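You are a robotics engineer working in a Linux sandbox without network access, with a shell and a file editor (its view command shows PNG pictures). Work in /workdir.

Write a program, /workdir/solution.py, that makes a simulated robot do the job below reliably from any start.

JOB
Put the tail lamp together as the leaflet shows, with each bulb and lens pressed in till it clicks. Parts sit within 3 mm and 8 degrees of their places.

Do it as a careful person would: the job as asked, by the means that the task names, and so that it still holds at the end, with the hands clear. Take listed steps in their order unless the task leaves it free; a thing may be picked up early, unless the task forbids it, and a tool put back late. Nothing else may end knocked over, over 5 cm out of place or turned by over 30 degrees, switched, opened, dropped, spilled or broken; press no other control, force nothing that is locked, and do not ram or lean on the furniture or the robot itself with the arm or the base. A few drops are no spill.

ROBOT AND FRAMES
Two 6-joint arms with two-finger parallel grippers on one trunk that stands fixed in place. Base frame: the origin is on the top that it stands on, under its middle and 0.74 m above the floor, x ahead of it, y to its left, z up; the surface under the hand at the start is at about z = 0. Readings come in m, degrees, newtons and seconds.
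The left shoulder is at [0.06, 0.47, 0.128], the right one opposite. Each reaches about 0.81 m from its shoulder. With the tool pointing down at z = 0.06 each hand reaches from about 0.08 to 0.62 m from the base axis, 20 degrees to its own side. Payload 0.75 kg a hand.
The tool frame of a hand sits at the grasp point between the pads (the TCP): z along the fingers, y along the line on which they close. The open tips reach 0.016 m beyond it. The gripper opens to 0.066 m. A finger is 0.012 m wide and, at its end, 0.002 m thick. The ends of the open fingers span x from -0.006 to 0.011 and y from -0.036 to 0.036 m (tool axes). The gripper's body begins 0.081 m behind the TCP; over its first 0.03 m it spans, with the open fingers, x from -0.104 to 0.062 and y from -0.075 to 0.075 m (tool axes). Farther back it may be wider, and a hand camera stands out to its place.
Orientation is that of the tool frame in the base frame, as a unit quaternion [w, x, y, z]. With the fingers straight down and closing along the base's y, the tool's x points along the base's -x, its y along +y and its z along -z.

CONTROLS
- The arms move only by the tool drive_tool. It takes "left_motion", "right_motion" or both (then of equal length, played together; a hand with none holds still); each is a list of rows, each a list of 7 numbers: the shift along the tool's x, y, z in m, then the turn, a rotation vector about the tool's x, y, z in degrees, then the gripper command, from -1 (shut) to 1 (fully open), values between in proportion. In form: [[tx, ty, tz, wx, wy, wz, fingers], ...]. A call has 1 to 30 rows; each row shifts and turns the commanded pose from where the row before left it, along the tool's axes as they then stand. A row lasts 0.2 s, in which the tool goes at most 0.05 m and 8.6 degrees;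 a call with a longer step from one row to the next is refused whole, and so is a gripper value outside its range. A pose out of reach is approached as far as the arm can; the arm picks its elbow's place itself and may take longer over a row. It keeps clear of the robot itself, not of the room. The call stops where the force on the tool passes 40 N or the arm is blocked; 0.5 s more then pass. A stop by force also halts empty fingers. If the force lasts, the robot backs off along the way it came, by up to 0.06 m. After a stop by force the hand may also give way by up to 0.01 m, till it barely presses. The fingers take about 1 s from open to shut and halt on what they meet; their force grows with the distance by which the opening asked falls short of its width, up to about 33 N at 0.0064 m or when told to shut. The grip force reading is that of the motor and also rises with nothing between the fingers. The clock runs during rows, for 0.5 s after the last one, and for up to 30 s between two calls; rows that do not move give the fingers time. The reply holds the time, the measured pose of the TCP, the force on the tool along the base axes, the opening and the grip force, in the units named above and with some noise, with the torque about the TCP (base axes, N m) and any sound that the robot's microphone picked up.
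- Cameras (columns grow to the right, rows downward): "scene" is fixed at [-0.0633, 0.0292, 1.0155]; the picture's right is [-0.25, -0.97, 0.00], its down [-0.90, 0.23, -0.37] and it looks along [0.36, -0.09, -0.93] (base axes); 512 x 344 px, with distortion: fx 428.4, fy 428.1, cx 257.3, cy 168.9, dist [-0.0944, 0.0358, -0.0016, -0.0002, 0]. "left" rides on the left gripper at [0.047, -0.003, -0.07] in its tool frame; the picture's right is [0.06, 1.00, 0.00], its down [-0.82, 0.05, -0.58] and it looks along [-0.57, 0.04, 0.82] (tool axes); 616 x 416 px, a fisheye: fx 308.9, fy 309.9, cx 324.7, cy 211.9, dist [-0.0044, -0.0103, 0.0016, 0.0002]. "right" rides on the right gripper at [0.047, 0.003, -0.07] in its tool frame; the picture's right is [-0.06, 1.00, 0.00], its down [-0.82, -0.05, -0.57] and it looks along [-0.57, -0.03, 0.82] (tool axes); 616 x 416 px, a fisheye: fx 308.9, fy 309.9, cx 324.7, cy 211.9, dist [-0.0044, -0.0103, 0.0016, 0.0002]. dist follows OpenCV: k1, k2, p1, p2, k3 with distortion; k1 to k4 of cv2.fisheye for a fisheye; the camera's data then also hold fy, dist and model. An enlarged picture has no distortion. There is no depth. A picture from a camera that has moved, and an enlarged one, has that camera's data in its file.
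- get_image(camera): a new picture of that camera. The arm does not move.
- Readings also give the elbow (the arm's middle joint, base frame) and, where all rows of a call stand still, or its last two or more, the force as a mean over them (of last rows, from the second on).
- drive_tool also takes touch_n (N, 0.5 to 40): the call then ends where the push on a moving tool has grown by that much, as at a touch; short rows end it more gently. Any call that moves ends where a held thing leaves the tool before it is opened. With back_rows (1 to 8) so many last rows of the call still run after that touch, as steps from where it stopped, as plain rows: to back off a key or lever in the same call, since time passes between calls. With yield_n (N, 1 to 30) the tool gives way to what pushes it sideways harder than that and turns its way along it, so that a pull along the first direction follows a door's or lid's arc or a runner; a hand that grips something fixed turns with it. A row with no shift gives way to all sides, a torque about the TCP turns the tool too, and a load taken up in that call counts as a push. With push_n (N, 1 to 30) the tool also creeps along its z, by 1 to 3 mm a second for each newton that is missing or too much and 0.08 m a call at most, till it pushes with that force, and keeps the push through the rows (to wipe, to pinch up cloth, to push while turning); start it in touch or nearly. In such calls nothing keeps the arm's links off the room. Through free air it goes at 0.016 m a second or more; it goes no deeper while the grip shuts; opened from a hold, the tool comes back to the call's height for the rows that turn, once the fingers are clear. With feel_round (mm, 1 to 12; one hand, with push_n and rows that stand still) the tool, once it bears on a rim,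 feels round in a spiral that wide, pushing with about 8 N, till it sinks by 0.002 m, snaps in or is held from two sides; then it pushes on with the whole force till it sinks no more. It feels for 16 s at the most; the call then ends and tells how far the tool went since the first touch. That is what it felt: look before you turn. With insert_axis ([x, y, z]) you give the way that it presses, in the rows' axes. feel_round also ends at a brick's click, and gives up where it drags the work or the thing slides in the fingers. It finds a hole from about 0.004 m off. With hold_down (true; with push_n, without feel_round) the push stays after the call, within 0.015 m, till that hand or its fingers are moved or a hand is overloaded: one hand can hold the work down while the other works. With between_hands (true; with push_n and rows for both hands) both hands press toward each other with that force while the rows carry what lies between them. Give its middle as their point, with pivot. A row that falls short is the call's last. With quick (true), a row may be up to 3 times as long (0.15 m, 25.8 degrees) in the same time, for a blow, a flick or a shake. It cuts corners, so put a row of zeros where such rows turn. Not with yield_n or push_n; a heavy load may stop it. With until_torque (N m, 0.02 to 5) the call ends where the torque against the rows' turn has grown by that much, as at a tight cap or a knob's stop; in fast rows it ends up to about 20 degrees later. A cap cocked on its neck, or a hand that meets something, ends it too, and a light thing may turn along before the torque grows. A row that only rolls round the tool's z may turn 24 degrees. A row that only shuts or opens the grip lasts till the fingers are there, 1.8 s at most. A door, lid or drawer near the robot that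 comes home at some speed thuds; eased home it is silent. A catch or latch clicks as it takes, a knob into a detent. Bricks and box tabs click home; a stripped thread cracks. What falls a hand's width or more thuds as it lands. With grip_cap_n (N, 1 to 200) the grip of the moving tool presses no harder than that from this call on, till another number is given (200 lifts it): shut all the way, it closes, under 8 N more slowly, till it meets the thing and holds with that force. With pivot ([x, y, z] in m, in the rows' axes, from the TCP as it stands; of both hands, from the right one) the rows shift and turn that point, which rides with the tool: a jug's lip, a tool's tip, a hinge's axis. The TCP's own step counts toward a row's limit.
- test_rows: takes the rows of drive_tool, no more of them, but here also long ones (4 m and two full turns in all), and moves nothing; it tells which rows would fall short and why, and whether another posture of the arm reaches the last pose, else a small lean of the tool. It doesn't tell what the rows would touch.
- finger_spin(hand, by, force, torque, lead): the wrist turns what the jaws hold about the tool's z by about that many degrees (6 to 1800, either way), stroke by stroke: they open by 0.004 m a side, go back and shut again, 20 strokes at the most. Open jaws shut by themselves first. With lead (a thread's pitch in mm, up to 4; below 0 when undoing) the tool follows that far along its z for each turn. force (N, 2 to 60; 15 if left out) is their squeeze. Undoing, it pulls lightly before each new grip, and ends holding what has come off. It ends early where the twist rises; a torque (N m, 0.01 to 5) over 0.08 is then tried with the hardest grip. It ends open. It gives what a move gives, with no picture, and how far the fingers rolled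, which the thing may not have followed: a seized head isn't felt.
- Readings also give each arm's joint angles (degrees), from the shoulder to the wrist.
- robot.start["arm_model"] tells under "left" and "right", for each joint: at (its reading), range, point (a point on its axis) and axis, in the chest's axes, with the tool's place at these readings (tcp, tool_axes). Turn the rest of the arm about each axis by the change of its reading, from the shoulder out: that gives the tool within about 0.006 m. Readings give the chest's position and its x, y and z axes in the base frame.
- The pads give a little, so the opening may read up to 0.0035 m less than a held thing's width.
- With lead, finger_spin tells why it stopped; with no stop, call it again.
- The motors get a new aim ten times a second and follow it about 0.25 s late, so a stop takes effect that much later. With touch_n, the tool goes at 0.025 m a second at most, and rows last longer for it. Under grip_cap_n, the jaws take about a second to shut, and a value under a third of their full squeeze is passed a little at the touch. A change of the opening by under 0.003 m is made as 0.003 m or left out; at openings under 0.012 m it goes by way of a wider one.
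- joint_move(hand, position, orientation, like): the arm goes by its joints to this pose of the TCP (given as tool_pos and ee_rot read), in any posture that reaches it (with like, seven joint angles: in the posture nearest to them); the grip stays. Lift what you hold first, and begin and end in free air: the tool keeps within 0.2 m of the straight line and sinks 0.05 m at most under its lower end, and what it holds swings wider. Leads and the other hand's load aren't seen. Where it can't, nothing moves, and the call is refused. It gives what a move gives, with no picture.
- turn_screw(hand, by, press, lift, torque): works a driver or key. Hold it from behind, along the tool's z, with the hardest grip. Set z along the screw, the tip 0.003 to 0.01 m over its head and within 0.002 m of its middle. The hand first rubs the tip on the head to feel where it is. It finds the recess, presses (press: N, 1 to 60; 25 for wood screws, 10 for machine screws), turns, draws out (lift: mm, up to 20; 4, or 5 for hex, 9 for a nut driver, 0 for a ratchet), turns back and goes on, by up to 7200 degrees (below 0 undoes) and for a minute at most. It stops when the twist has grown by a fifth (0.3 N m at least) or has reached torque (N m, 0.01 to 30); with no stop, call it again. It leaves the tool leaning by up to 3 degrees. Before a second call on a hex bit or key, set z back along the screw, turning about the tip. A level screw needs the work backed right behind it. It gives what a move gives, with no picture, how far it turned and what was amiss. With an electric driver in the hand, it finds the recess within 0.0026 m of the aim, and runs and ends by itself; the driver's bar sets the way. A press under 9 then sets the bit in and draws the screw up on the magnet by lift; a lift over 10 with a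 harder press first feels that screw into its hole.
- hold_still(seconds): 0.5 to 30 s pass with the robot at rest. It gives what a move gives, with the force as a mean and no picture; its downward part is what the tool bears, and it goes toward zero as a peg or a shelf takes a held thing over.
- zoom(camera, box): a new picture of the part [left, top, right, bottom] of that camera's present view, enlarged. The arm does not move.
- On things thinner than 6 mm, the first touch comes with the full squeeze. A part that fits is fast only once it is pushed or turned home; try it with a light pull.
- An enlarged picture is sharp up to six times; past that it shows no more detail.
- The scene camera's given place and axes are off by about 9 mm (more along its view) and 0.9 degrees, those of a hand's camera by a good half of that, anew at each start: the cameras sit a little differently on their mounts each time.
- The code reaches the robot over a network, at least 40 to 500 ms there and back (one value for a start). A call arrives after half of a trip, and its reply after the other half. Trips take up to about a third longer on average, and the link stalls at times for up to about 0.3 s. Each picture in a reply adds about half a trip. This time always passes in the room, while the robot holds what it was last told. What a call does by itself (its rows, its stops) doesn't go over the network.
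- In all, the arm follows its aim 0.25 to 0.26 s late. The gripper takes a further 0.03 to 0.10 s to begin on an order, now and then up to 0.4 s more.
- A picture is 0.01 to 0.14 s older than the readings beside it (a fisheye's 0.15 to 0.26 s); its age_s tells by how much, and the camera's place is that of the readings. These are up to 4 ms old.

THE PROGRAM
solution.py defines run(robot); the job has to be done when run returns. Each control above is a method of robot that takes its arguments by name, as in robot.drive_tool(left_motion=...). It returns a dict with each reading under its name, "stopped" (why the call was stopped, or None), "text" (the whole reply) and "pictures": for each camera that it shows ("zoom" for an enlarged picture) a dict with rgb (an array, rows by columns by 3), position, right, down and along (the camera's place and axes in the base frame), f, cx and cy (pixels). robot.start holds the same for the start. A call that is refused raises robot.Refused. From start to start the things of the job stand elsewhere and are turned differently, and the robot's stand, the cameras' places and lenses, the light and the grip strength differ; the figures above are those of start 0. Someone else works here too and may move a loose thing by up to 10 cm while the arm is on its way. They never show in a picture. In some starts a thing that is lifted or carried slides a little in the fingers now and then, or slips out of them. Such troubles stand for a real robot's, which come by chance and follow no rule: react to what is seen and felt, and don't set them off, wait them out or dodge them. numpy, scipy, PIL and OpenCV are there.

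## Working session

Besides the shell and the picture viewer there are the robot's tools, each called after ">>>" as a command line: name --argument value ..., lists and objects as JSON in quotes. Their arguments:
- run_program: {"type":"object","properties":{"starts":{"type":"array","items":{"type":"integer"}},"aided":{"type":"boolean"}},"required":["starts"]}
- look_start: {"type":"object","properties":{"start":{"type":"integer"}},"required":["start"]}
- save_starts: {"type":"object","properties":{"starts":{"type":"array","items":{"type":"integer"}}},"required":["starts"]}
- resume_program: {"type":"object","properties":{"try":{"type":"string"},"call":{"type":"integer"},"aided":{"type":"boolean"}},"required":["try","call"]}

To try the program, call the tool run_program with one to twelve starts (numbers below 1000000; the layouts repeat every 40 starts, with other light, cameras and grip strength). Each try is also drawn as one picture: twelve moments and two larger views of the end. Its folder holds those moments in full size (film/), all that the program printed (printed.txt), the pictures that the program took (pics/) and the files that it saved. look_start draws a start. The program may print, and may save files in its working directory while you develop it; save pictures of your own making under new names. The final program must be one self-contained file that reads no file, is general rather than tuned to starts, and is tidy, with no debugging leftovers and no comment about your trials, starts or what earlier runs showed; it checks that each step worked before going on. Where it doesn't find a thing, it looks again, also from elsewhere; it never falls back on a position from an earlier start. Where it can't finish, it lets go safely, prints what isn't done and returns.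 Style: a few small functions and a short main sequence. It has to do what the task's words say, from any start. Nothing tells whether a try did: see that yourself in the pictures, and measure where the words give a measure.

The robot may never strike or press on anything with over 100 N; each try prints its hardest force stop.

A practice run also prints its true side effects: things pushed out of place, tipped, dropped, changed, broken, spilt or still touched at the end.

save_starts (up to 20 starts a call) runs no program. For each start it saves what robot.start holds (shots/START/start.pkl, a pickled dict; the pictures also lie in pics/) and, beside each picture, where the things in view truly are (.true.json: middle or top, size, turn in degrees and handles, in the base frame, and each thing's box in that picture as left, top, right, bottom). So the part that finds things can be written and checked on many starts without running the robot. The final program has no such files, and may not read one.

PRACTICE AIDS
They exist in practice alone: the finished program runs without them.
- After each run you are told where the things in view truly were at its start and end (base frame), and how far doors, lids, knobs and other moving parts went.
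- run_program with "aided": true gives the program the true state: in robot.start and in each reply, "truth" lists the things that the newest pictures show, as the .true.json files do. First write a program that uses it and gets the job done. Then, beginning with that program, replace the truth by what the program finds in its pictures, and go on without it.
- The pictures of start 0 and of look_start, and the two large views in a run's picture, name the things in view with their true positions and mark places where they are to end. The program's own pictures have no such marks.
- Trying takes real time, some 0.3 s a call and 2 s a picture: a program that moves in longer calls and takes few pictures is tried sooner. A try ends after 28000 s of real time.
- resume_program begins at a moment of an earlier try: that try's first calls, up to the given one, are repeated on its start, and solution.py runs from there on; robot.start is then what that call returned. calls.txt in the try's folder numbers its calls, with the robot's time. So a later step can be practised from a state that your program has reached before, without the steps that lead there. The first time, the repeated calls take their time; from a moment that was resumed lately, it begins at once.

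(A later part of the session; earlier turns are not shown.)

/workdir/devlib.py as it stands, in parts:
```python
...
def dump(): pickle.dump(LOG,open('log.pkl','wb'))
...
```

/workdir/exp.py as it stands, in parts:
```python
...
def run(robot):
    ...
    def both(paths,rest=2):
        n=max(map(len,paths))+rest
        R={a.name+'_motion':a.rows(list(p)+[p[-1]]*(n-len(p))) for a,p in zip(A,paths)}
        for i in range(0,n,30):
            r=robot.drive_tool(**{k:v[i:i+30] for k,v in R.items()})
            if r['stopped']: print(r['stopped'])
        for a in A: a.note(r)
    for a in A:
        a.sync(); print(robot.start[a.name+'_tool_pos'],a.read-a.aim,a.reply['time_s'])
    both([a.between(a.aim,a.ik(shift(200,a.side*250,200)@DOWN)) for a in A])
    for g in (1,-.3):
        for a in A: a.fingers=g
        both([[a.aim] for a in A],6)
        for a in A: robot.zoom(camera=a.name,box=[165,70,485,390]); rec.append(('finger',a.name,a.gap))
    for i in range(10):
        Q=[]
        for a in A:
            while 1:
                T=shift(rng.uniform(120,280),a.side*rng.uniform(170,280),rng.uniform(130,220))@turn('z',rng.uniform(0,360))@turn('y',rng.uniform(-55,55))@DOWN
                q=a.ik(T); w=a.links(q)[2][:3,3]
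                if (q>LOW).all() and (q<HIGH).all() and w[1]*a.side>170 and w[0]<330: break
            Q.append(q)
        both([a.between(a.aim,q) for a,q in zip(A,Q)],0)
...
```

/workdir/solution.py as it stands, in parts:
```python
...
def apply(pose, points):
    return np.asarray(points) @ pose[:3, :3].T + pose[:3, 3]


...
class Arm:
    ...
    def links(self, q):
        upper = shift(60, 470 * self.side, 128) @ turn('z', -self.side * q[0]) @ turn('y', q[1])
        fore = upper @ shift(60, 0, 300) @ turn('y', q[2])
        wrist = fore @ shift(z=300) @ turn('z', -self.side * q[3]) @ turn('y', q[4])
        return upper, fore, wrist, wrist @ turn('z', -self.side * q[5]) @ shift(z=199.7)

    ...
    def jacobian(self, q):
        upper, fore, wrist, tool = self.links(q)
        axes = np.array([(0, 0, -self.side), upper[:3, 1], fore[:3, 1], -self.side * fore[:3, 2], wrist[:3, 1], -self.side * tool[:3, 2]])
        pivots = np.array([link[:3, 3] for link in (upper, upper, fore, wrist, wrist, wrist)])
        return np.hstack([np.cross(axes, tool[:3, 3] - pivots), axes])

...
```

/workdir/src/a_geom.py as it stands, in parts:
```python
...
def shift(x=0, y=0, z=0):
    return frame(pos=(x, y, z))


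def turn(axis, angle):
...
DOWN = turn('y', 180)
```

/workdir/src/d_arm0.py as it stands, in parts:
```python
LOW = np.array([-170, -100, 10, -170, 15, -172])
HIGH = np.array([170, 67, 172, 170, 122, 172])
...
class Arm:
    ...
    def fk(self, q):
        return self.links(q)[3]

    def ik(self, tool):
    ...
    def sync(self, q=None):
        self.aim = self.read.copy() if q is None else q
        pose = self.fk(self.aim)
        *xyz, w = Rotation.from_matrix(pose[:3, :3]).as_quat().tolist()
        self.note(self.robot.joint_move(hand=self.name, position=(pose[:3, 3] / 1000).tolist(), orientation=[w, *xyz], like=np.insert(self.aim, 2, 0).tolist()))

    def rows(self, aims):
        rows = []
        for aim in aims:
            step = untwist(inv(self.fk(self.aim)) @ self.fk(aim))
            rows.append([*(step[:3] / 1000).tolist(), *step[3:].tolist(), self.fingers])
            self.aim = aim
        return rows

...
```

View /workdir/v/a.png

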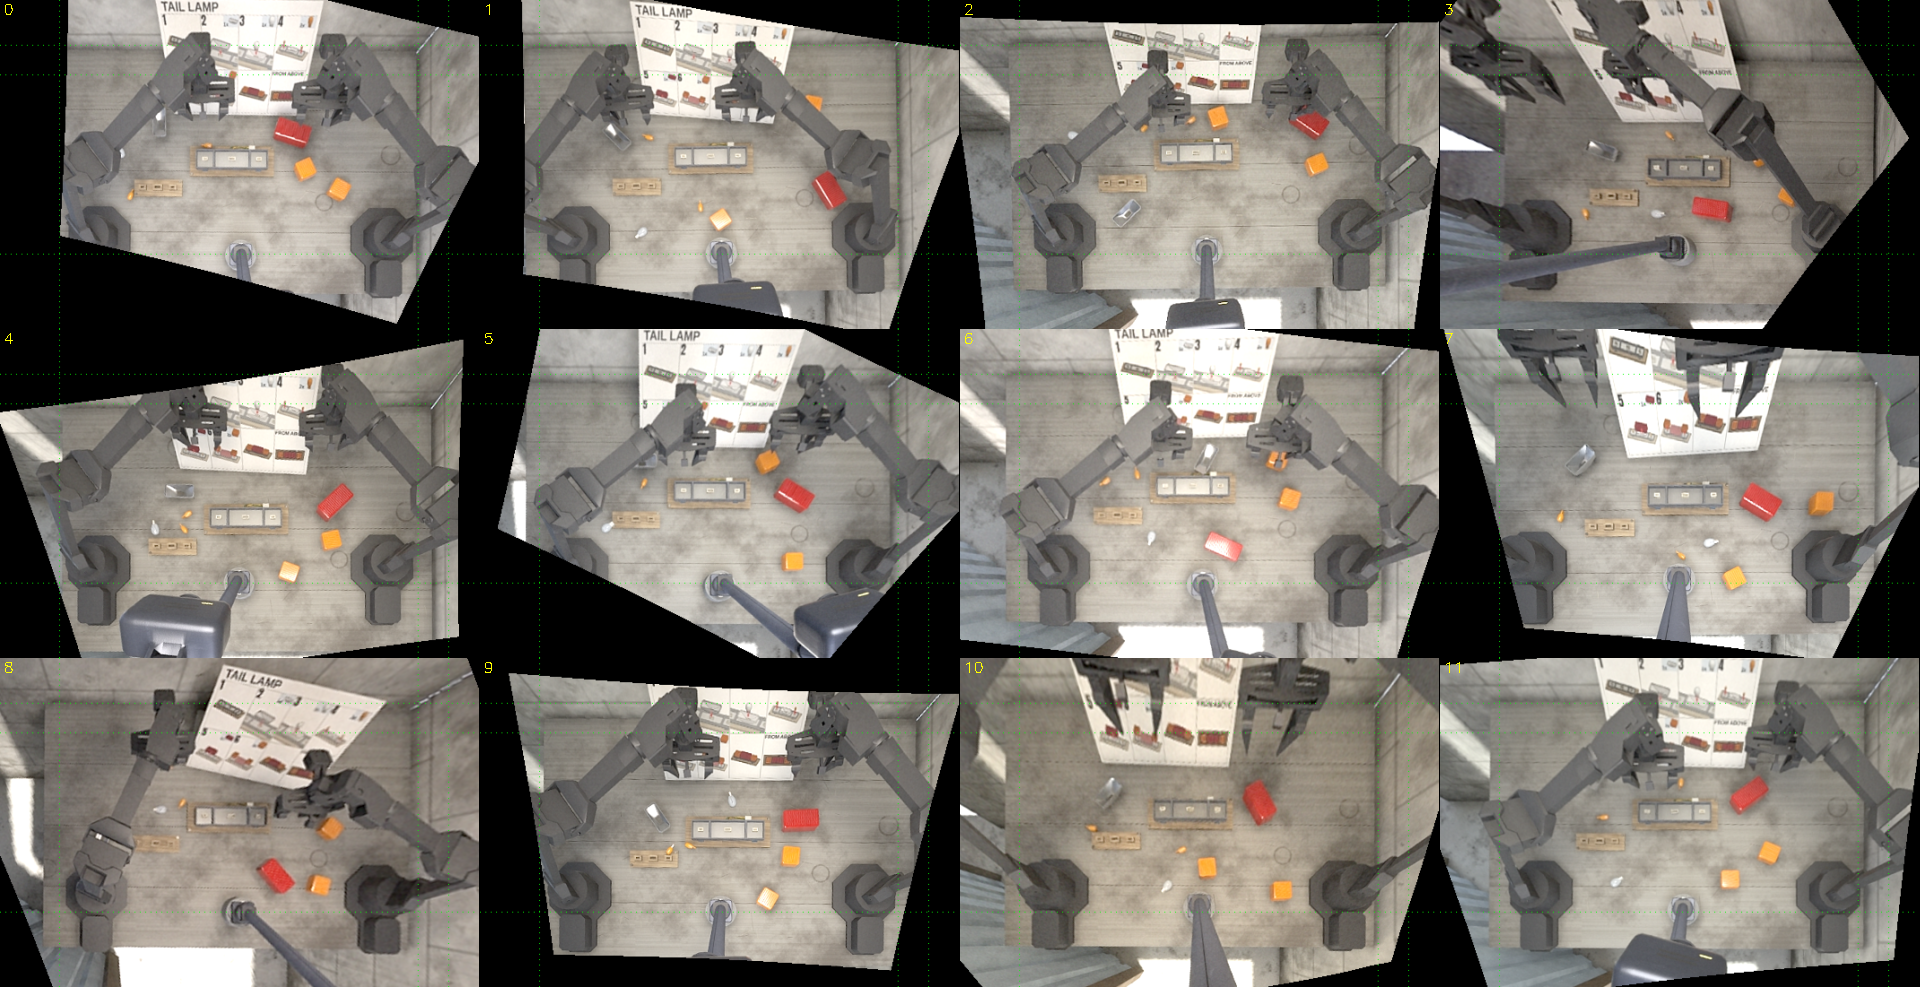

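```bash
cd /workdir && cat > t9.py <<'E'
import pickle,numpy as np
import solution as S
from scipy.optimize import least_squares
class R: start=pickle.load(open('shots/0/start.pkl','rb'))
A={n:S.Arm(R,n) for n in ('left','right')}
D=[]
for s in (0,1,3,4):
  D+=[(s,*r[1:]) for r in pickle.load(open(f'runs/009_start{s}/rec.pkl','rb')) if r[0]=='sag']
def feats(a,q):
    up,fo,wr,tool=a.links(q); J=a.jacobian(q); F=[]
    g=np.array([0,0,-1.])
    F.append(J[:,:3]@g/1000)
    for k in (0,2): F.append(J[:,3:]@np.cross(tool[:3,k],g))
    return np.array(F).T
E=np.array([d[3]-d[2] for d in D]); sg=np.array([d[4] for d in D]); X=np.array([feats(A[d[1]],d[2]) for d in D])
L=[A[d[1]].links(d[2]) for d in D]
for j in range(6):
    cols=[X[:,j],sg[:,j:j+1]]
    if j in(1,2): cols.append(np.array([[np.hypot(*l[1][:2,2])*np.sign(1)] for l in L]))
    M=np.hstack(cols); 
    c=np.linalg.lstsq(M.T@M+1e-4*np.eye(M.shape[1]),M.T@E[:,j],rcond=None)[0]; r=E[:,j]-M@c
    print(j,c,'rms',r.std().round(3),'raw',E[:,j].std().round(2),[r[[d[0]==s and d[1]==h for d in D]].mean().round(2) for s in (0,1,3,4) for h in A])
    E[:,j]=r
P=np.array([A[d[1]].jacobian(d[2]).T@e for d,e in zip(D,E)]); print('tcp',P[:,:3].std(0)*np.pi/180,P[:,3:].std(0))
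E
python3 t9.py
```

```text
0 [ 0.    0.    0.   -0.12] rms 21.211 raw 21.21 [np.float64(12.87), np.float64(-12.48), np.float64(-26.01), np.float64(-6.71), np.float64(-7.5), np.float64(-1.05), np.float64(-25.85), np.float64(-6.58)]
1 [-23.33  -3.32  28.81  -0.24  12.25] rms 10.648 raw 12.69 [np.float64(0.29), np.float64(5.86), np.float64(2.15), np.float64(3.48), np.float64(-12.54), np.float64(-3.53), np.float64(2.75), np.float64(2.57)]
2 [ -3.93   0.61 -26.31  -0.25   4.4 ] rms 12.892 raw 14.62 [np.float64(8.5), np.float64(3.56), np.float64(1.68), np.float64(-10.15), np.float64(6.63), np.float64(-3.51), np.float64(1.49), np.float64(-10.09)]
3 [ 7.22  9.52 36.13 -0.11] rms 35.377 raw 38.84 [np.float64(-61.54), np.float64(28.12), np.float64(27.25), np.float64(9.33), np.float64(12.16), np.float64(2.7), np.float64(29.42), np.float64(9.9)]
4 [ 3.59 -3.46 17.97 -0.01] rms 16.503 raw 17.14 [np.float64(-16.24), np.float64(-0.89), np.float64(5.92), np.float64(10.64), np.float64(-3.98), np.float64(2.17), np.float64(4.18), np.float64(11.22)]
5 [ 0.    0.   -0.   -0.31] rms 64.322 raw 64.32 [np.float64(-72.83), np.float64(38.31), np.float64(37.36), np.float64(-8.06), np.float64(15.07), np.float64(0.77), np.float64(35.75), np.float64(-8.24)]
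tcp [78.33 76.62 76.57] [22.78 39.15 74.37]
```

```bash
cd /workdir && python3 - <<'E'
import pickle,numpy as np
np.set_printoptions(precision=1,suppress=True,linewidth=170)
for s in (0,3):
  R=pickle.load(open(f'runs/009_start{s}/rec.pkl','rb'))
  for h in ('left','right'):
    for r in [r for r in R if r[0]=='sag' and r[1]==h][::2]: print(s,h,r[2],r[3]-r[2])
E
cat runs/009_start0/calls.txt | tr '\n' ';'
```

```text
0 left [ 72.1  -9.  125.9 -47.5  55.8 -86.9] [ 0.5 -0.2  1.1 -0.3 -1.1 -1.1]
0 left [105.7 -30.1 139.6 -51.7  68.5  97.3] [ -29.2   18.9  -11.     3.1  -12.2 -165.6]
0 left [  66.6  -34.   140.3  -11.6   51.8 -151.9] [  9.8  22.1 -11.4 -37.2   4.3  81.3]
0 left [ 51.1  -3.9 103.3   4.1  72.  154.4] [  25.4   -8.6   26.1  -51.3  -15.7 -157.2]
0 left [ 60.9 -21.  127.5  14.7  66.1 115.2] [  10.5   25.1  -23.6  -74.3   -9.4 -168.3]
0 left [ 44.3   4.5 101.3  17.6  78.7  73.3] [  30.8  -13.3   39.4 -102.8  -30.9 -115.7]
0 left [ 39.8 -46.5 145.1  33.8  50.8 -53.7] [  36.6   38.7   -8.7 -112.3    1.3   -4. ]
0 left [ 41.6 -15.  117.3  17.9  73.  -77.2] [ 34.7   6.9  19.  -95.3 -22.4  20.4]
0 left [ 55.  -10.5 106.2   2.8  87.5  40.2] [ 21.5   3.4  29.6 -80.8 -36.1 -93.1]
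0 left [ 67.9 -15.3 122.2   5.6  61.1 -24.4] [  -9.1   11.8    5.7  -71.2  -15.7 -125.2]
0 right [ 76.9  -5.1 119.7 -13.2  90.9 154.2] [-0.4  0.3  0.   0.1 -0.4 -0.9]
0 right [ 57.1 -13.4 118.    4.2  60.9 164.2] [ 11.    6.3   2.5 -10.5  17.6  -5.7]
0 right [ 76.  -12.4 105.4   0.1  87.6  12.2] [ -7.5   4.8  15.3  -6.3  -7.9 139.8]
0 right [  11.2  -16.4  135.6   58.4   68.5 -111.2] [ 64.6   4.5  -7.5 -70.9   5.6 262.2]
0 right [ 73.2 -27.5 141.2 -41.7  42.8  69.5] [-37.2  33.8 -17.3  68.4  35.2  80.3]
0 right [  65.1  -20.8  127.1    0.8   75.5 -158.3] [-36.   16.3   8.7  55.  -27.1  93.2]
0 right [  61.4  -13.3  114.2  -11.    72.8 -119.1] [-34.6   5.2  25.3  63.4 -19.7  68. ]
0 right [ 80.  -15.1 131.3 -51.2  72.3 -70.3] [-51.6  10.9   3.7 103.1 -13.4  23.9]
0 right [ 51.2  -6.3 106.6   4.4  78.1 109.8] [ -20.5    3.    27.2   48.3  -22.  -140.6]
0 right [ 38.7 -21.9 129.9  10.4  54.2 -30. ] [ -13.6   41.9  -11.9   52.7   16.9 -139.4]
3 left [50.8  2.1 95.2  1.4 89.6 11.3] [-0.2  0.4  0.8 -0.1  0.1 -0.1]
3 left [ 69.8 -16.4 114.9   3.1  78.4 134.9] [-0.3 -0.   0.4 -0.3 -0.3  0.4]
3 left [  77.8  -32.1  136.8  -18.2   54.2 -137.6] [-1.3  2.6 -1.   3.   2.3 32.9]
3 left [ 40.4  -5.4 109.5  21.2  78.4 -99.3] [-16.   -9.7  18.   14.9  -7.5   7.8]
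3 left [  65.3  -21.2  133.   -17.7   55.1 -125.5] [-3.8 -1.9  2.9 10.3  2.1 24.1]
3 left [  66.2   -9.2  112.5    4.5   81.4 -136.8] [-14.   -3.2   5.1  15.6  -5.3  13.4]
3 left [ 33.6 -32.  131.   27.7  73.8 101.4] [ -4.8 -13.9  12.9   8.2  -7.2  25.5]
3 left [ 58.1  -8.6 102.8   0.3  87.   13.9] [-16.6  -6.    9.9  15.   -4.3  12.3]
3 left [ 21.  -23.3 138.2  61.5  53.3  84.3] [ -6.2 -17.6  19.1   8.2 -13.3  19.2]
3 left [  65.2   -9.6  113.6    1.4   76.7 -116.6] [-12.2  -4.8   3.5  15.   -6.4  13.2]
3 right [ 52.3  -6.2 114.5  14.7  64.5 114.8] [ 0.2  1.2  0.1 -0.1  0.   0.1]
3 right [ 55.9  -5.1 112.   -1.3  74.9 144.6] [ 0.3  0.4  1.   0.1 -0.3  0.2]
3 right [ 72.5 -12.5 112.6 -30.7  80.8  94.3] [ 0.   1.  -0.   0.5 -0.3 -0.8]
3 right [ 47.1  -0.5  96.2  14.6 104.5  36.7] [-1.4  0.2  1.8 -0.9  0.1  0.5]
3 right [ 35.3 -20.3 117.2  23.4  89.   75.1] [-2.4 -1.7  1.8 -1.1  0.4  0.1]
3 right [ 47.3 -21.5 130.7  18.2  53.  -46.6] [-1.7 -1.2  1.6 -2.2  0.6  2. ]
3 right [ 73.6 -16.9 120.9 -27.1  78.3  97.8] [-0.6 -1.   1.1 -0.7  1.1  0.9]
3 right [  45.7   -3.7  103.     5.8   98.7 -162. ] [-2.2 -0.5  1.3 -1.  -0.1  0.9]
3 right [ 50.2  -9.1 116.8  -0.1  72.3 -90.3] [-1.6 -0.5  1.2 -1.2  0.3  0.4]
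3 right [ 76.6  -8.8 120.3 -11.9  80.4 137.5] [-0.2  1.1  0.3  0.5  1.7  2.5]
1 1.0 s joint_move;2 2.1 s joint_move;3 4.8 s drive_tool;4 7.2 s drive_tool;5 7.6 s zoom;6 8.3 s zoom;7 11.4 s drive_tool;8 11.8 s zoom;9 12.5 s zoom;10 19.1 s drive_tool;11 20.3 s drive_tool;12 22.6 s drive_tool;13 24.2 s drive_tool;14 25.5 s drive_tool;15 27.9 s drive_tool;16 29.1 s drive_tool;17 31.5 s drive_tool;18 33.8 s drive_tool;19 35.5 s drive_tool;20 37.8 s drive_tool;21 39.0 s drive_tool;22 40.3 s drive_tool;23 45.3 s drive_tool;24 47.6 s drive_tool;25 50.0 s drive_tool;26 56.8 s drive_tool;27 59.1 s drive_tool;28 61.5 s drive_tool;29 62.9 s drive_tool;30 65.2 s drive_tool;31 67.5 s drive_tool;32 68.7 s drive_tool;33 69.8 s drive_tool;34 72.2 s drive_tool;35 73.4 s drive_tool;36 74.5 s drive_tool;37 75.7 s drive_tool;38 77.6 s drive_tool;39 82.0 s drive_tool;40 84.3 s drive_tool;41 86.6 s drive_tool;
```

```bash
cd /workdir && python3 - <<'E'
s=open('exp.py').read()
s=s.replace("            if r['stopped']: print(r['stopped'])","""            x=[l for l in r['text'].split('\\n') if not l.startswith(('left_','right_','chest','time_s','right joints','left joints'))]
            if x or r['stopped']: print(r['time_s'],n,i,r['stopped'],x,r['left_joint angles'],r['right_joint angles'],[p[-1] for p in paths])""")
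s=s.replace("range(10)","range(3)").replace("for a in A: robot.zoom","for a in []: robot.zoom")
open('exp.py','w').write(s)
E
cat src/a_geom.py src/d_arm0.py exp.py > solution.py
```

```text
(no output)
```

>>> run_program --starts '[0,3]'

```text
start 0: the program ran to its end; ended at 31 s after 14 calls; force stops 0; side effects: none; picture: runs/010_start0/film.png
truly, at the start (base frame, m): lamp reflector middle [0.437, 0.269, 0.013], turned -179.0 degrees; stop bulb middle [0.346, 0.402, 0.013], turned 33.0 degrees; amber bulb middle [0.362, 0.114, 0.018], turned 89.0 degrees; amber bulb middle [0.202, 0.365, 0.008], turned -26.0 degrees; stop lens middle [0.403, -0.166, 0.023], turned 73.0 degrees; indicator lens middle [0.284, -0.21, 0.02], turned 115.0 degrees; indicator lens middle [0.218, -0.321, 0.02], turned 151.0 degrees; leaflet middle [0.569, 0.014, 0.133], turned -91.0 degrees
truly, at the end (base frame, m): lamp reflector middle [0.437, 0.269, 0.013], turned -179.0 degrees; stop bulb middle [0.346, 0.402, 0.013], turned 33.0 degrees; amber bulb middle [0.362, 0.114, 0.018], turned 89.0 degrees; amber bulb middle [0.202, 0.365, 0.008], turned -26.0 degrees; stop lens middle [0.403, -0.166, 0.023], turned 73.0 degrees; indicator lens middle [0.284, -0.21, 0.02], turned 115.0 degrees; indicator lens middle [0.218, -0.321, 0.02], turned 151.0 degrees; leaflet middle [0.569, 0.014, 0.133], turned -91.0 degrees
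[0.3398, 0.0977, 0.2544] [ 0.01  0.42  0.06 -0.03 -0.07  0.  ] 1.0
[0.309, -0.1713, 0.2907] [-0.04  0.27  0.1   0.12  0.03 -0.01] 2.1
17.7 7 0 None ["right hand out of reach, approached as far as the arm can: row 1 (row 1: the arm would meet the robot's body; short by 0.01 m and 3.0 degrees)"] [72.7, -9.0, 0.0, 127.0, -48.2, 55.1, -87.4] [76.4, -4.6, 0.0, 119.6, -13.0, 90.6, 153.3] [array([ 72.09,  -8.99, 125.91, -47.54,  55.81, -86.85]), array([ 76.93,  -5.12, 119.69, -13.2 ,  90.86, 154.16])]
21.6 22 0 None ["left hand out of reach, approached as far as the arm can: row 3 (row 3: the arm would meet the robot's body; short by 0.005 m and 5.0 degrees)"] [76.6, -11.1, 0.0, 128.6, -48.9, 56.1, -68.1] [69.5, -6.9, 0.0, 119.7, -6.7, 79.8, 157.1] [array([105.74, -30.14, 139.56, -51.68,  68.52,  97.34]), array([ 57.05, -13.35, 118.  ,   4.18,  60.87, 164.17])]
22.8 7 0 None ["left hand out of reach, approached as far as the arm can: row 1 (row 1: the arm would meet the robot's body; short by 0.012 m and 2.0 degrees)"] [76.6, -11.1, 0.0, 128.6, -48.9, 56.1, -68.1] [68.0, -7.1, 0.0, 120.3, -6.2, 78.8, 158.1] [array([105.74, -30.14, 139.56, -51.68,  68.52,  97.34]), array([ 57.05, -13.35, 118.  ,   4.18,  60.87, 164.17])]
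26.4 28 0 None ["left hand out of reach, approached as far as the arm can: row 1 (row 1: the arm would meet the robot's body; short by 0.003 m and 5.0 degrees)"] [76.5, -11.7, 0.0, 129.0, -49.6, 56.0, -69.5] [68.4, -7.6, 0.0, 120.6, -6.2, 79.8, 152.7] [array([  66.61,  -33.98,  140.26,  -11.6 ,   51.82, -151.86]), array([ 75.98, -12.37, 105.4 ,   0.13,  87.55,  12.18])]

start 3: the program ran to its end; ended at 34 s after 15 calls; force stops 0; side effects: none; picture: runs/010_start3/film.png
truly, at the start (base frame, m): lamp reflector middle [0.322, 0.253, 0.013], turned -108.0 degrees; stop bulb middle [0.119, 0.071, 0.013], turned -80.0 degrees; amber bulb middle [0.117, 0.315, 0.008], turned -167.0 degrees; amber bulb middle [0.38, 0.039, 0.008], turned -137.0 degrees; stop lens middle [0.131, -0.113, 0.023], turned 82.0 degrees; indicator lens middle [0.318, -0.264, 0.02], turned 22.0 degrees; indicator lens middle [0.185, -0.362, 0.02], turned -116.0 degrees; leaflet middle [0.528, -0.009, 0.133], turned -89.0 degrees
truly, at the end (base frame, m): lamp reflector middle [0.322, 0.253, 0.013], turned -108.0 degrees; stop bulb middle [0.119, 0.071, 0.013], turned -80.0 degrees; amber bulb middle [0.117, 0.315, 0.008], turned -167.0 degrees; amber bulb middle [0.38, 0.039, 0.008], turned -137.0 degrees; stop lens middle [0.131, -0.113, 0.023], turned 82.0 degrees; indicator lens middle [0.318, -0.264, 0.02], turned 22.0 degrees; indicator lens middle [0.185, -0.362, 0.02], turned -116.0 degrees; leaflet middle [0.528, -0.009, 0.133], turned -89.0 degrees
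[0.3057, 0.1789, 0.2648] [ 0.04  0.26  0.07 -0.14  0.    0.02] 0.8
[0.3415, -0.0813, 0.2172] [-0.02  0.41  0.07  0.07 -0.   -0.12] 1.6
31.3 39 30 None ["left hand out of reach, approached as far as the arm can: row 5 (row 5: the arm would meet the robot's body; short by 0.0 m and 5.0 degrees)"] [76.6, -29.6, 0.0, 134.3, -15.6, 57.2, -105.0] [72.3, -11.4, 0.0, 112.7, -30.4, 80.8, 94.8] [array([  77.78,  -32.11,  136.84,  -18.21,   54.2 , -137.61]), array([ 72.49, -12.51, 112.63, -30.74,  80.8 ,  94.33])]
34.2 7 0 None ["left hand out of reach, approached as far as the arm can: row 1 (row 1: the arm would meet the robot's body; short by 0.01 m and 2.0 degrees)"] [76.7, -29.5, 0.0, 135.2, -15.7, 57.3, -104.9] [71.3, -12.5, 0.0, 113.2, -31.2, 81.7, 94.1] [array([  77.78,  -32.11,  136.84,  -18.21,   54.2 , -137.61]), array([ 72.49, -12.51, 112.63, -30.74,  80.8 ,  94.33])]
```

```bash
cd /workdir && cat > exp.py <<'E'


import pickle,re
np.set_printoptions(precision=1,suppress=True,linewidth=170)
def run(robot):
    A=[Arm(robot,n) for n in ('left','right')]; rec=[]
    rng=np.random.default_rng(int(robot.start['left_tool_pos'][0]*1e4))
    for a in A: a.sync(a.ik(shift(300,a.side*330,230)@DOWN))
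    shown=0
    for i in range(260):
        a=A[i%2]; q0=a.aim
        while 1:
            T=shift(rng.uniform(-80,250),a.side*rng.uniform(-50,400),rng.uniform(10,250))@turn('z',rng.uniform(0,360))@turn('y',rng.uniform(-45,45))@turn('z',rng.uniform(0,360))@DOWN
            q=a.ik(T)
            if (q>LOW).all() and (q<HIGH).all() and norm(a.fk(q)-T)<.01: break
        m=q0.copy(); m[5]=q[5]
        path=list(np.linspace(q0,m,4)[1:])+list(np.linspace(m,q,28)[1:])
        r=robot.test_rows(**{a.name+'_motion':a.rows(path)}); a.aim=q0
        rec.append((a.name,path,r['text']))
        if 'every' not in r['text'] and shown<2: print(r['text'][:400],list(r)); shown+=1
    pickle.dump(rec,open('rec.pkl','wb'))
E
cat src/a_geom.py src/d_arm0.py exp.py > solution.py
```

```text
(no output)
```

>>> run_program --starts '[0,3]'

```text
start 0: the program ran to its end; ended at 116 s after 262 calls; force stops 0; side effects: none; picture: runs/011_start0/film.png
truly, at the start (base frame, m): lamp reflector middle [0.437, 0.269, 0.013], turned -179.0 degrees; stop bulb middle [0.346, 0.402, 0.013], turned 33.0 degrees; amber bulb middle [0.362, 0.114, 0.018], turned 89.0 degrees; amber bulb middle [0.202, 0.365, 0.008], turned -26.0 degrees; stop lens middle [0.403, -0.166, 0.023], turned 73.0 degrees; indicator lens middle [0.284, -0.21, 0.02], turned 115.0 degrees; indicator lens middle [0.218, -0.321, 0.02], turned 151.0 degrees; leaflet middle [0.569, 0.014, 0.133], turned -91.0 degrees
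truly, at the end (base frame, m): lamp reflector middle [0.437, 0.269, 0.013], turned -179.0 degrees; stop bulb middle [0.346, 0.402, 0.013], turned 33.0 degrees; amber bulb middle [0.362, 0.114, 0.018], turned 89.0 degrees; amber bulb middle [0.202, 0.365, 0.008], turned -26.0 degrees; stop lens middle [0.403, -0.166, 0.023], turned 73.0 degrees; indicator lens middle [0.284, -0.21, 0.02], turned 115.0 degrees; indicator lens middle [0.218, -0.321, 0.02], turned 151.0 degrees; leaflet middle [0.569, 0.014, 0.133], turned -91.0 degrees
left hand would fall short: row 29, 30 (row 29: the arm would meet the robot's body; short by 0.01 m and 2.0 degrees; no clear posture reaches the last pose from here; it does with the tool turned by [4.0, 14.0, 2.0] degrees about the base axes) ['stopped', 'text', 'left hand would fall short', 'pictures']
right hand would fall short: row 28, 29, 30 (row 28: the arm would meet the robot's body; short by 0.011 m and 2.0 degrees; no clear posture reaches the last pose from here) ['stopped', 'text', 'right hand would fall short', 'pictures']

start 3: the program ran to its end; ended at 34 s after 262 calls; force stops 0; side effects: none; picture: runs/011_start3/film.png
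truly, at the start (base frame, m): lamp reflector middle [0.322, 0.253, 0.013], turned -108.0 degrees; stop bulb middle [0.119, 0.071, 0.013], turned -80.0 degrees; amber bulb middle [0.117, 0.315, 0.008], turned -167.0 degrees; amber bulb middle [0.38, 0.039, 0.008], turned -137.0 degrees; stop lens middle [0.131, -0.113, 0.023], turned 82.0 degrees; indicator lens middle [0.318, -0.264, 0.02], turned 22.0 degrees; indicator lens middle [0.185, -0.362, 0.02], turned -116.0 degrees; leaflet middle [0.528, -0.009, 0.133], turned -89.0 degrees
truly, at the end (base frame, m): lamp reflector middle [0.322, 0.253, 0.013], turned -108.0 degrees; stop bulb middle [0.119, 0.071, 0.013], turned -80.0 degrees; amber bulb middle [0.117, 0.315, 0.008], turned -167.0 degrees; amber bulb middle [0.38, 0.039, 0.008], turned -137.0 degrees; stop lens middle [0.131, -0.113, 0.023], turned 82.0 degrees; indicator lens middle [0.318, -0.264, 0.02], turned 22.0 degrees; indicator lens middle [0.185, -0.362, 0.02], turned -116.0 degrees; leaflet middle [0.528, -0.009, 0.133], turned -89.0 degrees
left hand would fall short: row 16, 17, 18, 19, 20, 21, 22, 23, 24, 25, 26, 27, 28, 29, 30 (row 16: the arm would meet the robot's body; short by 0.016 m and 5.0 degrees; no clear posture reaches the last pose from here) ['stopped', 'text', 'left hand would fall short', 'pictures']
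right hand would fall short: row 24, 25, 26, 27, 28, 29, 30 (row 24: the arm would meet the robot's body; short by 0.005 m and 1.0 degrees; no clear posture reaches the last pose from here; it does with the tool turned by [-1.0, 28.0, 11.0] degrees about the base axes) ['stopped', 'text', 'right hand would fall short', 'pictures']
```

```bash
cd /workdir && cat > t9.py <<'E'
import pickle,numpy as np,re,cv2,collections
import solution as S
from solution import apply
class R: start=pickle.load(open('shots/0/start.pkl','rb'))
A={n:S.Arm(R,n) for n in ('left','right')}
im=np.full((700,1900,3),255,np.uint8)
for si,s in enumerate((0,3)):
  C=collections.Counter()
  for h,path,t in pickle.load(open(f'runs/011_start{s}/rec.pkl','rb')):
    m=re.search(r'\(row (\d+): ([^;]*)',t); C[m.group(2) if m else 'ok']+=1
    if not m: continue
    q=path[int(m.group(1))-1]; L=A[h].links(q)
    P=[L[3][:3,3],L[2][:3,3]]; pr=apply(L[3],(-104,0,-100)); mid=apply(L[3],(0,0,-100))
    f=lambda p:(int(475+si*950-p[1]*0.9),int(500-p[0]*0.9))
    cv2.line(im,f(P[0]),f(P[1]),(200,200,200)); cv2.line(im,f(mid),f(pr),(0,160,0)); cv2.circle(im,f(pr),3,(0,160,0),-1); cv2.circle(im,f(P[0]),2,(0,0,255),-1);cv2.circle(im,f(P[1]),2,(255,0,0),-1)
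  for p in ((0,0),(60,470),(60,-470)): cv2.circle(im,f(p),int(45*.9),(0,0,0))
  print(C)
cv2.imwrite('v/a.png',im)
E
python3 t9.py
```

```text
Counter({"the arm would meet the robot's body": 166, 'ok': 94})
Counter({"the arm would meet the robot's body": 160, 'ok': 100})
```

View /workdir/v/a.png

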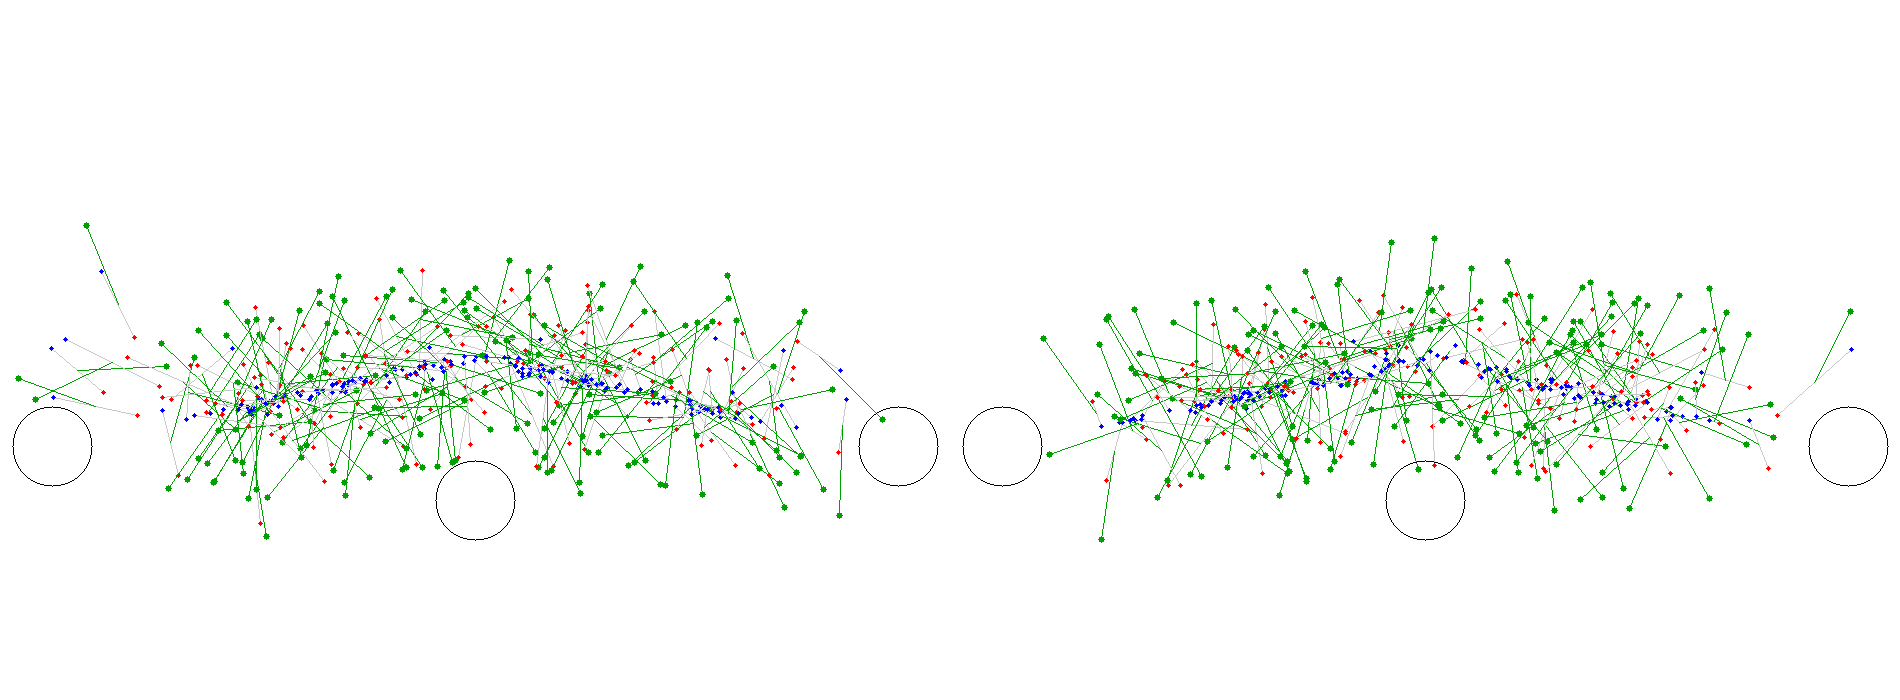

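```bash
cd /workdir && cat > t9.py <<'E'
import pickle,numpy as np,re,cv2,collections
import solution as S
from solution import apply
np.set_printoptions(precision=0,suppress=True,linewidth=170)
class R: start=pickle.load(open('shots/0/start.pkl','rb'))
A={n:S.Arm(R,n) for n in ('left','right')}
ok=[];bad=[]
for si,s in enumerate((0,3)):
  for h,path,t in pickle.load(open(f'runs/011_start{s}/rec.pkl','rb')):
    m=re.search(r'\(row (\d+): ([^;]*)',t)
    n=int(m.group(1))-1 if m else 30
    ok+=[(h,q) for q in path[:n]]
    if m:
        bad.append((h,path[n],path[n-1]))
        if 'another' in t or 'posture' in t and 'no clear' not in t: print(t[-200:],path[-1])
for h in A:
  Q=np.array([q for g,q in ok if g==h]); 
  print(h,[(lo,round(Q[(Q[:,1]>lo)&(Q[:,1]<=lo+10),0].max(),1)) for lo in range(-50,40,10) if ((Q[:,1]>lo)&(Q[:,1]<=lo+10)).any()])
for h,q,p in bad:
    if q[0]<76.3:
        L=A[h].links(q); print(h,q,'tcp',L[3][:3,3],'protr',apply(L[3],(-104,0,-100)),'wrist',L[2][:3,3])
pickle.dump((ok,bad),open('old/selfcol.pkl','wb'))
E
python3 t9.py | head -60
```

```text
rt: row 15, 16, 17, 18, 19, 20, 21, 22, 23, 24, 25, 26, 27, 28, 29, 30 (row 15: the arm would meet the robot's body; short by 0.007 m and 3.0 degrees; another posture of the arm reaches the last pose) [142. -69. 148. -44. 118.  96.]
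left [(-50, np.float64(77.0)), (-40, np.float64(77.4)), (-30, np.float64(77.5)), (-20, np.float64(77.4)), (-10, np.float64(77.2)), (0, np.float64(77.2)), (10, np.float64(77.1)), (20, np.float64(77.2)), (30, np.float64(76.8))]
right [(-50, np.float64(78.1)), (-40, np.float64(77.2)), (-30, np.float64(77.5)), (-20, np.float64(77.3)), (-10, np.float64(77.1)), (0, np.float64(76.9)), (10, np.float64(77.2)), (20, np.float64(77.2)), (30, np.float64(77.0))]
right [ 59.  -5. 143.  -1.  71.  39.] tcp [ 134. -353.   34.] protr [ 249. -281.   83.] wrist [ 180. -267.  209.]
left [ 72. -41. 152.  23.  72.  51.] tcp [ 27. 329. 103.] protr [158. 311. 162.] wrist [ 99. 347. 289.]
right [ 50. -21. 154.  29.  65. -89.] tcp [  69. -322.   51.] protr [  72. -246.  174.] wrist [ 166. -343.  224.]
left [  2. -65. 152.  28.  97.  76.] tcp [ 94. 375. 149.] protr [135. 508. 187.] wrist [114. 468. 324.]
left [ -0. -49. 149.  17.  95. -91.] tcp [120. 413. 134.] protr [148. 343. 256.] wrist [169. 471. 318.]
left [ 16. -19. 145.  17.  73.  30.] tcp [180. 379.  70.] protr [305. 432. 118.] wrist [254. 415. 252.]
left [  7. -35. 161.  36.  72. 100.] tcp [126. 350.  72.] protr [112. 488. 111.] wrist [179. 455. 234.]
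right [  72.  -22.  145.   22.   79. -141.] tcp [  27. -327.   92.] protr [  -8. -344.  231.] wrist [ 119. -286.  264.]
right [ 38. -43. 160.   7.  47. 168.] tcp [ 176. -359.   60.] protr [  89. -453.  126.] wrist [ 143. -406.  251.]
left [ 74.  -2. 144.  -6.  70.  40.] tcp [114. 347.  26.] protr [201. 242.  74.] wrist [125. 243. 196.]
right [  71.  -38.  152.    2.   65. -139.] tcp [ 101. -335.   80.] protr [  12. -387.  180.] wrist [ 105. -340.  279.]
left [  62.   -8.  144.    5.   70. -102.] tcp [112. 337.  39.] protr [ 44. 266. 145.] wrist [168. 269. 218.]
right [ 63. -27. 145.  -3.  77.  53.] tcp [ 125. -360.   88.] protr [ 235. -316.  170.] wrist [ 142. -308.  280.]
right [ -2. -50. 145.  25. 108.  31.] tcp [  94. -391.  174.] protr [ 210. -472.  203.] wrist [ 167. -474.  340.]
left [-73. -34. 120. -17.  97. 103.] tcp [ 53. 651. 244.] protr [-17. 650. 370.] wrist [112. 643. 434.]
right [ 75. -47. 150.  14.  87.  15.] tcp [  35. -382.  115.] protr [ 113. -284.  187.] wrist [  89. -360.  307.]
```

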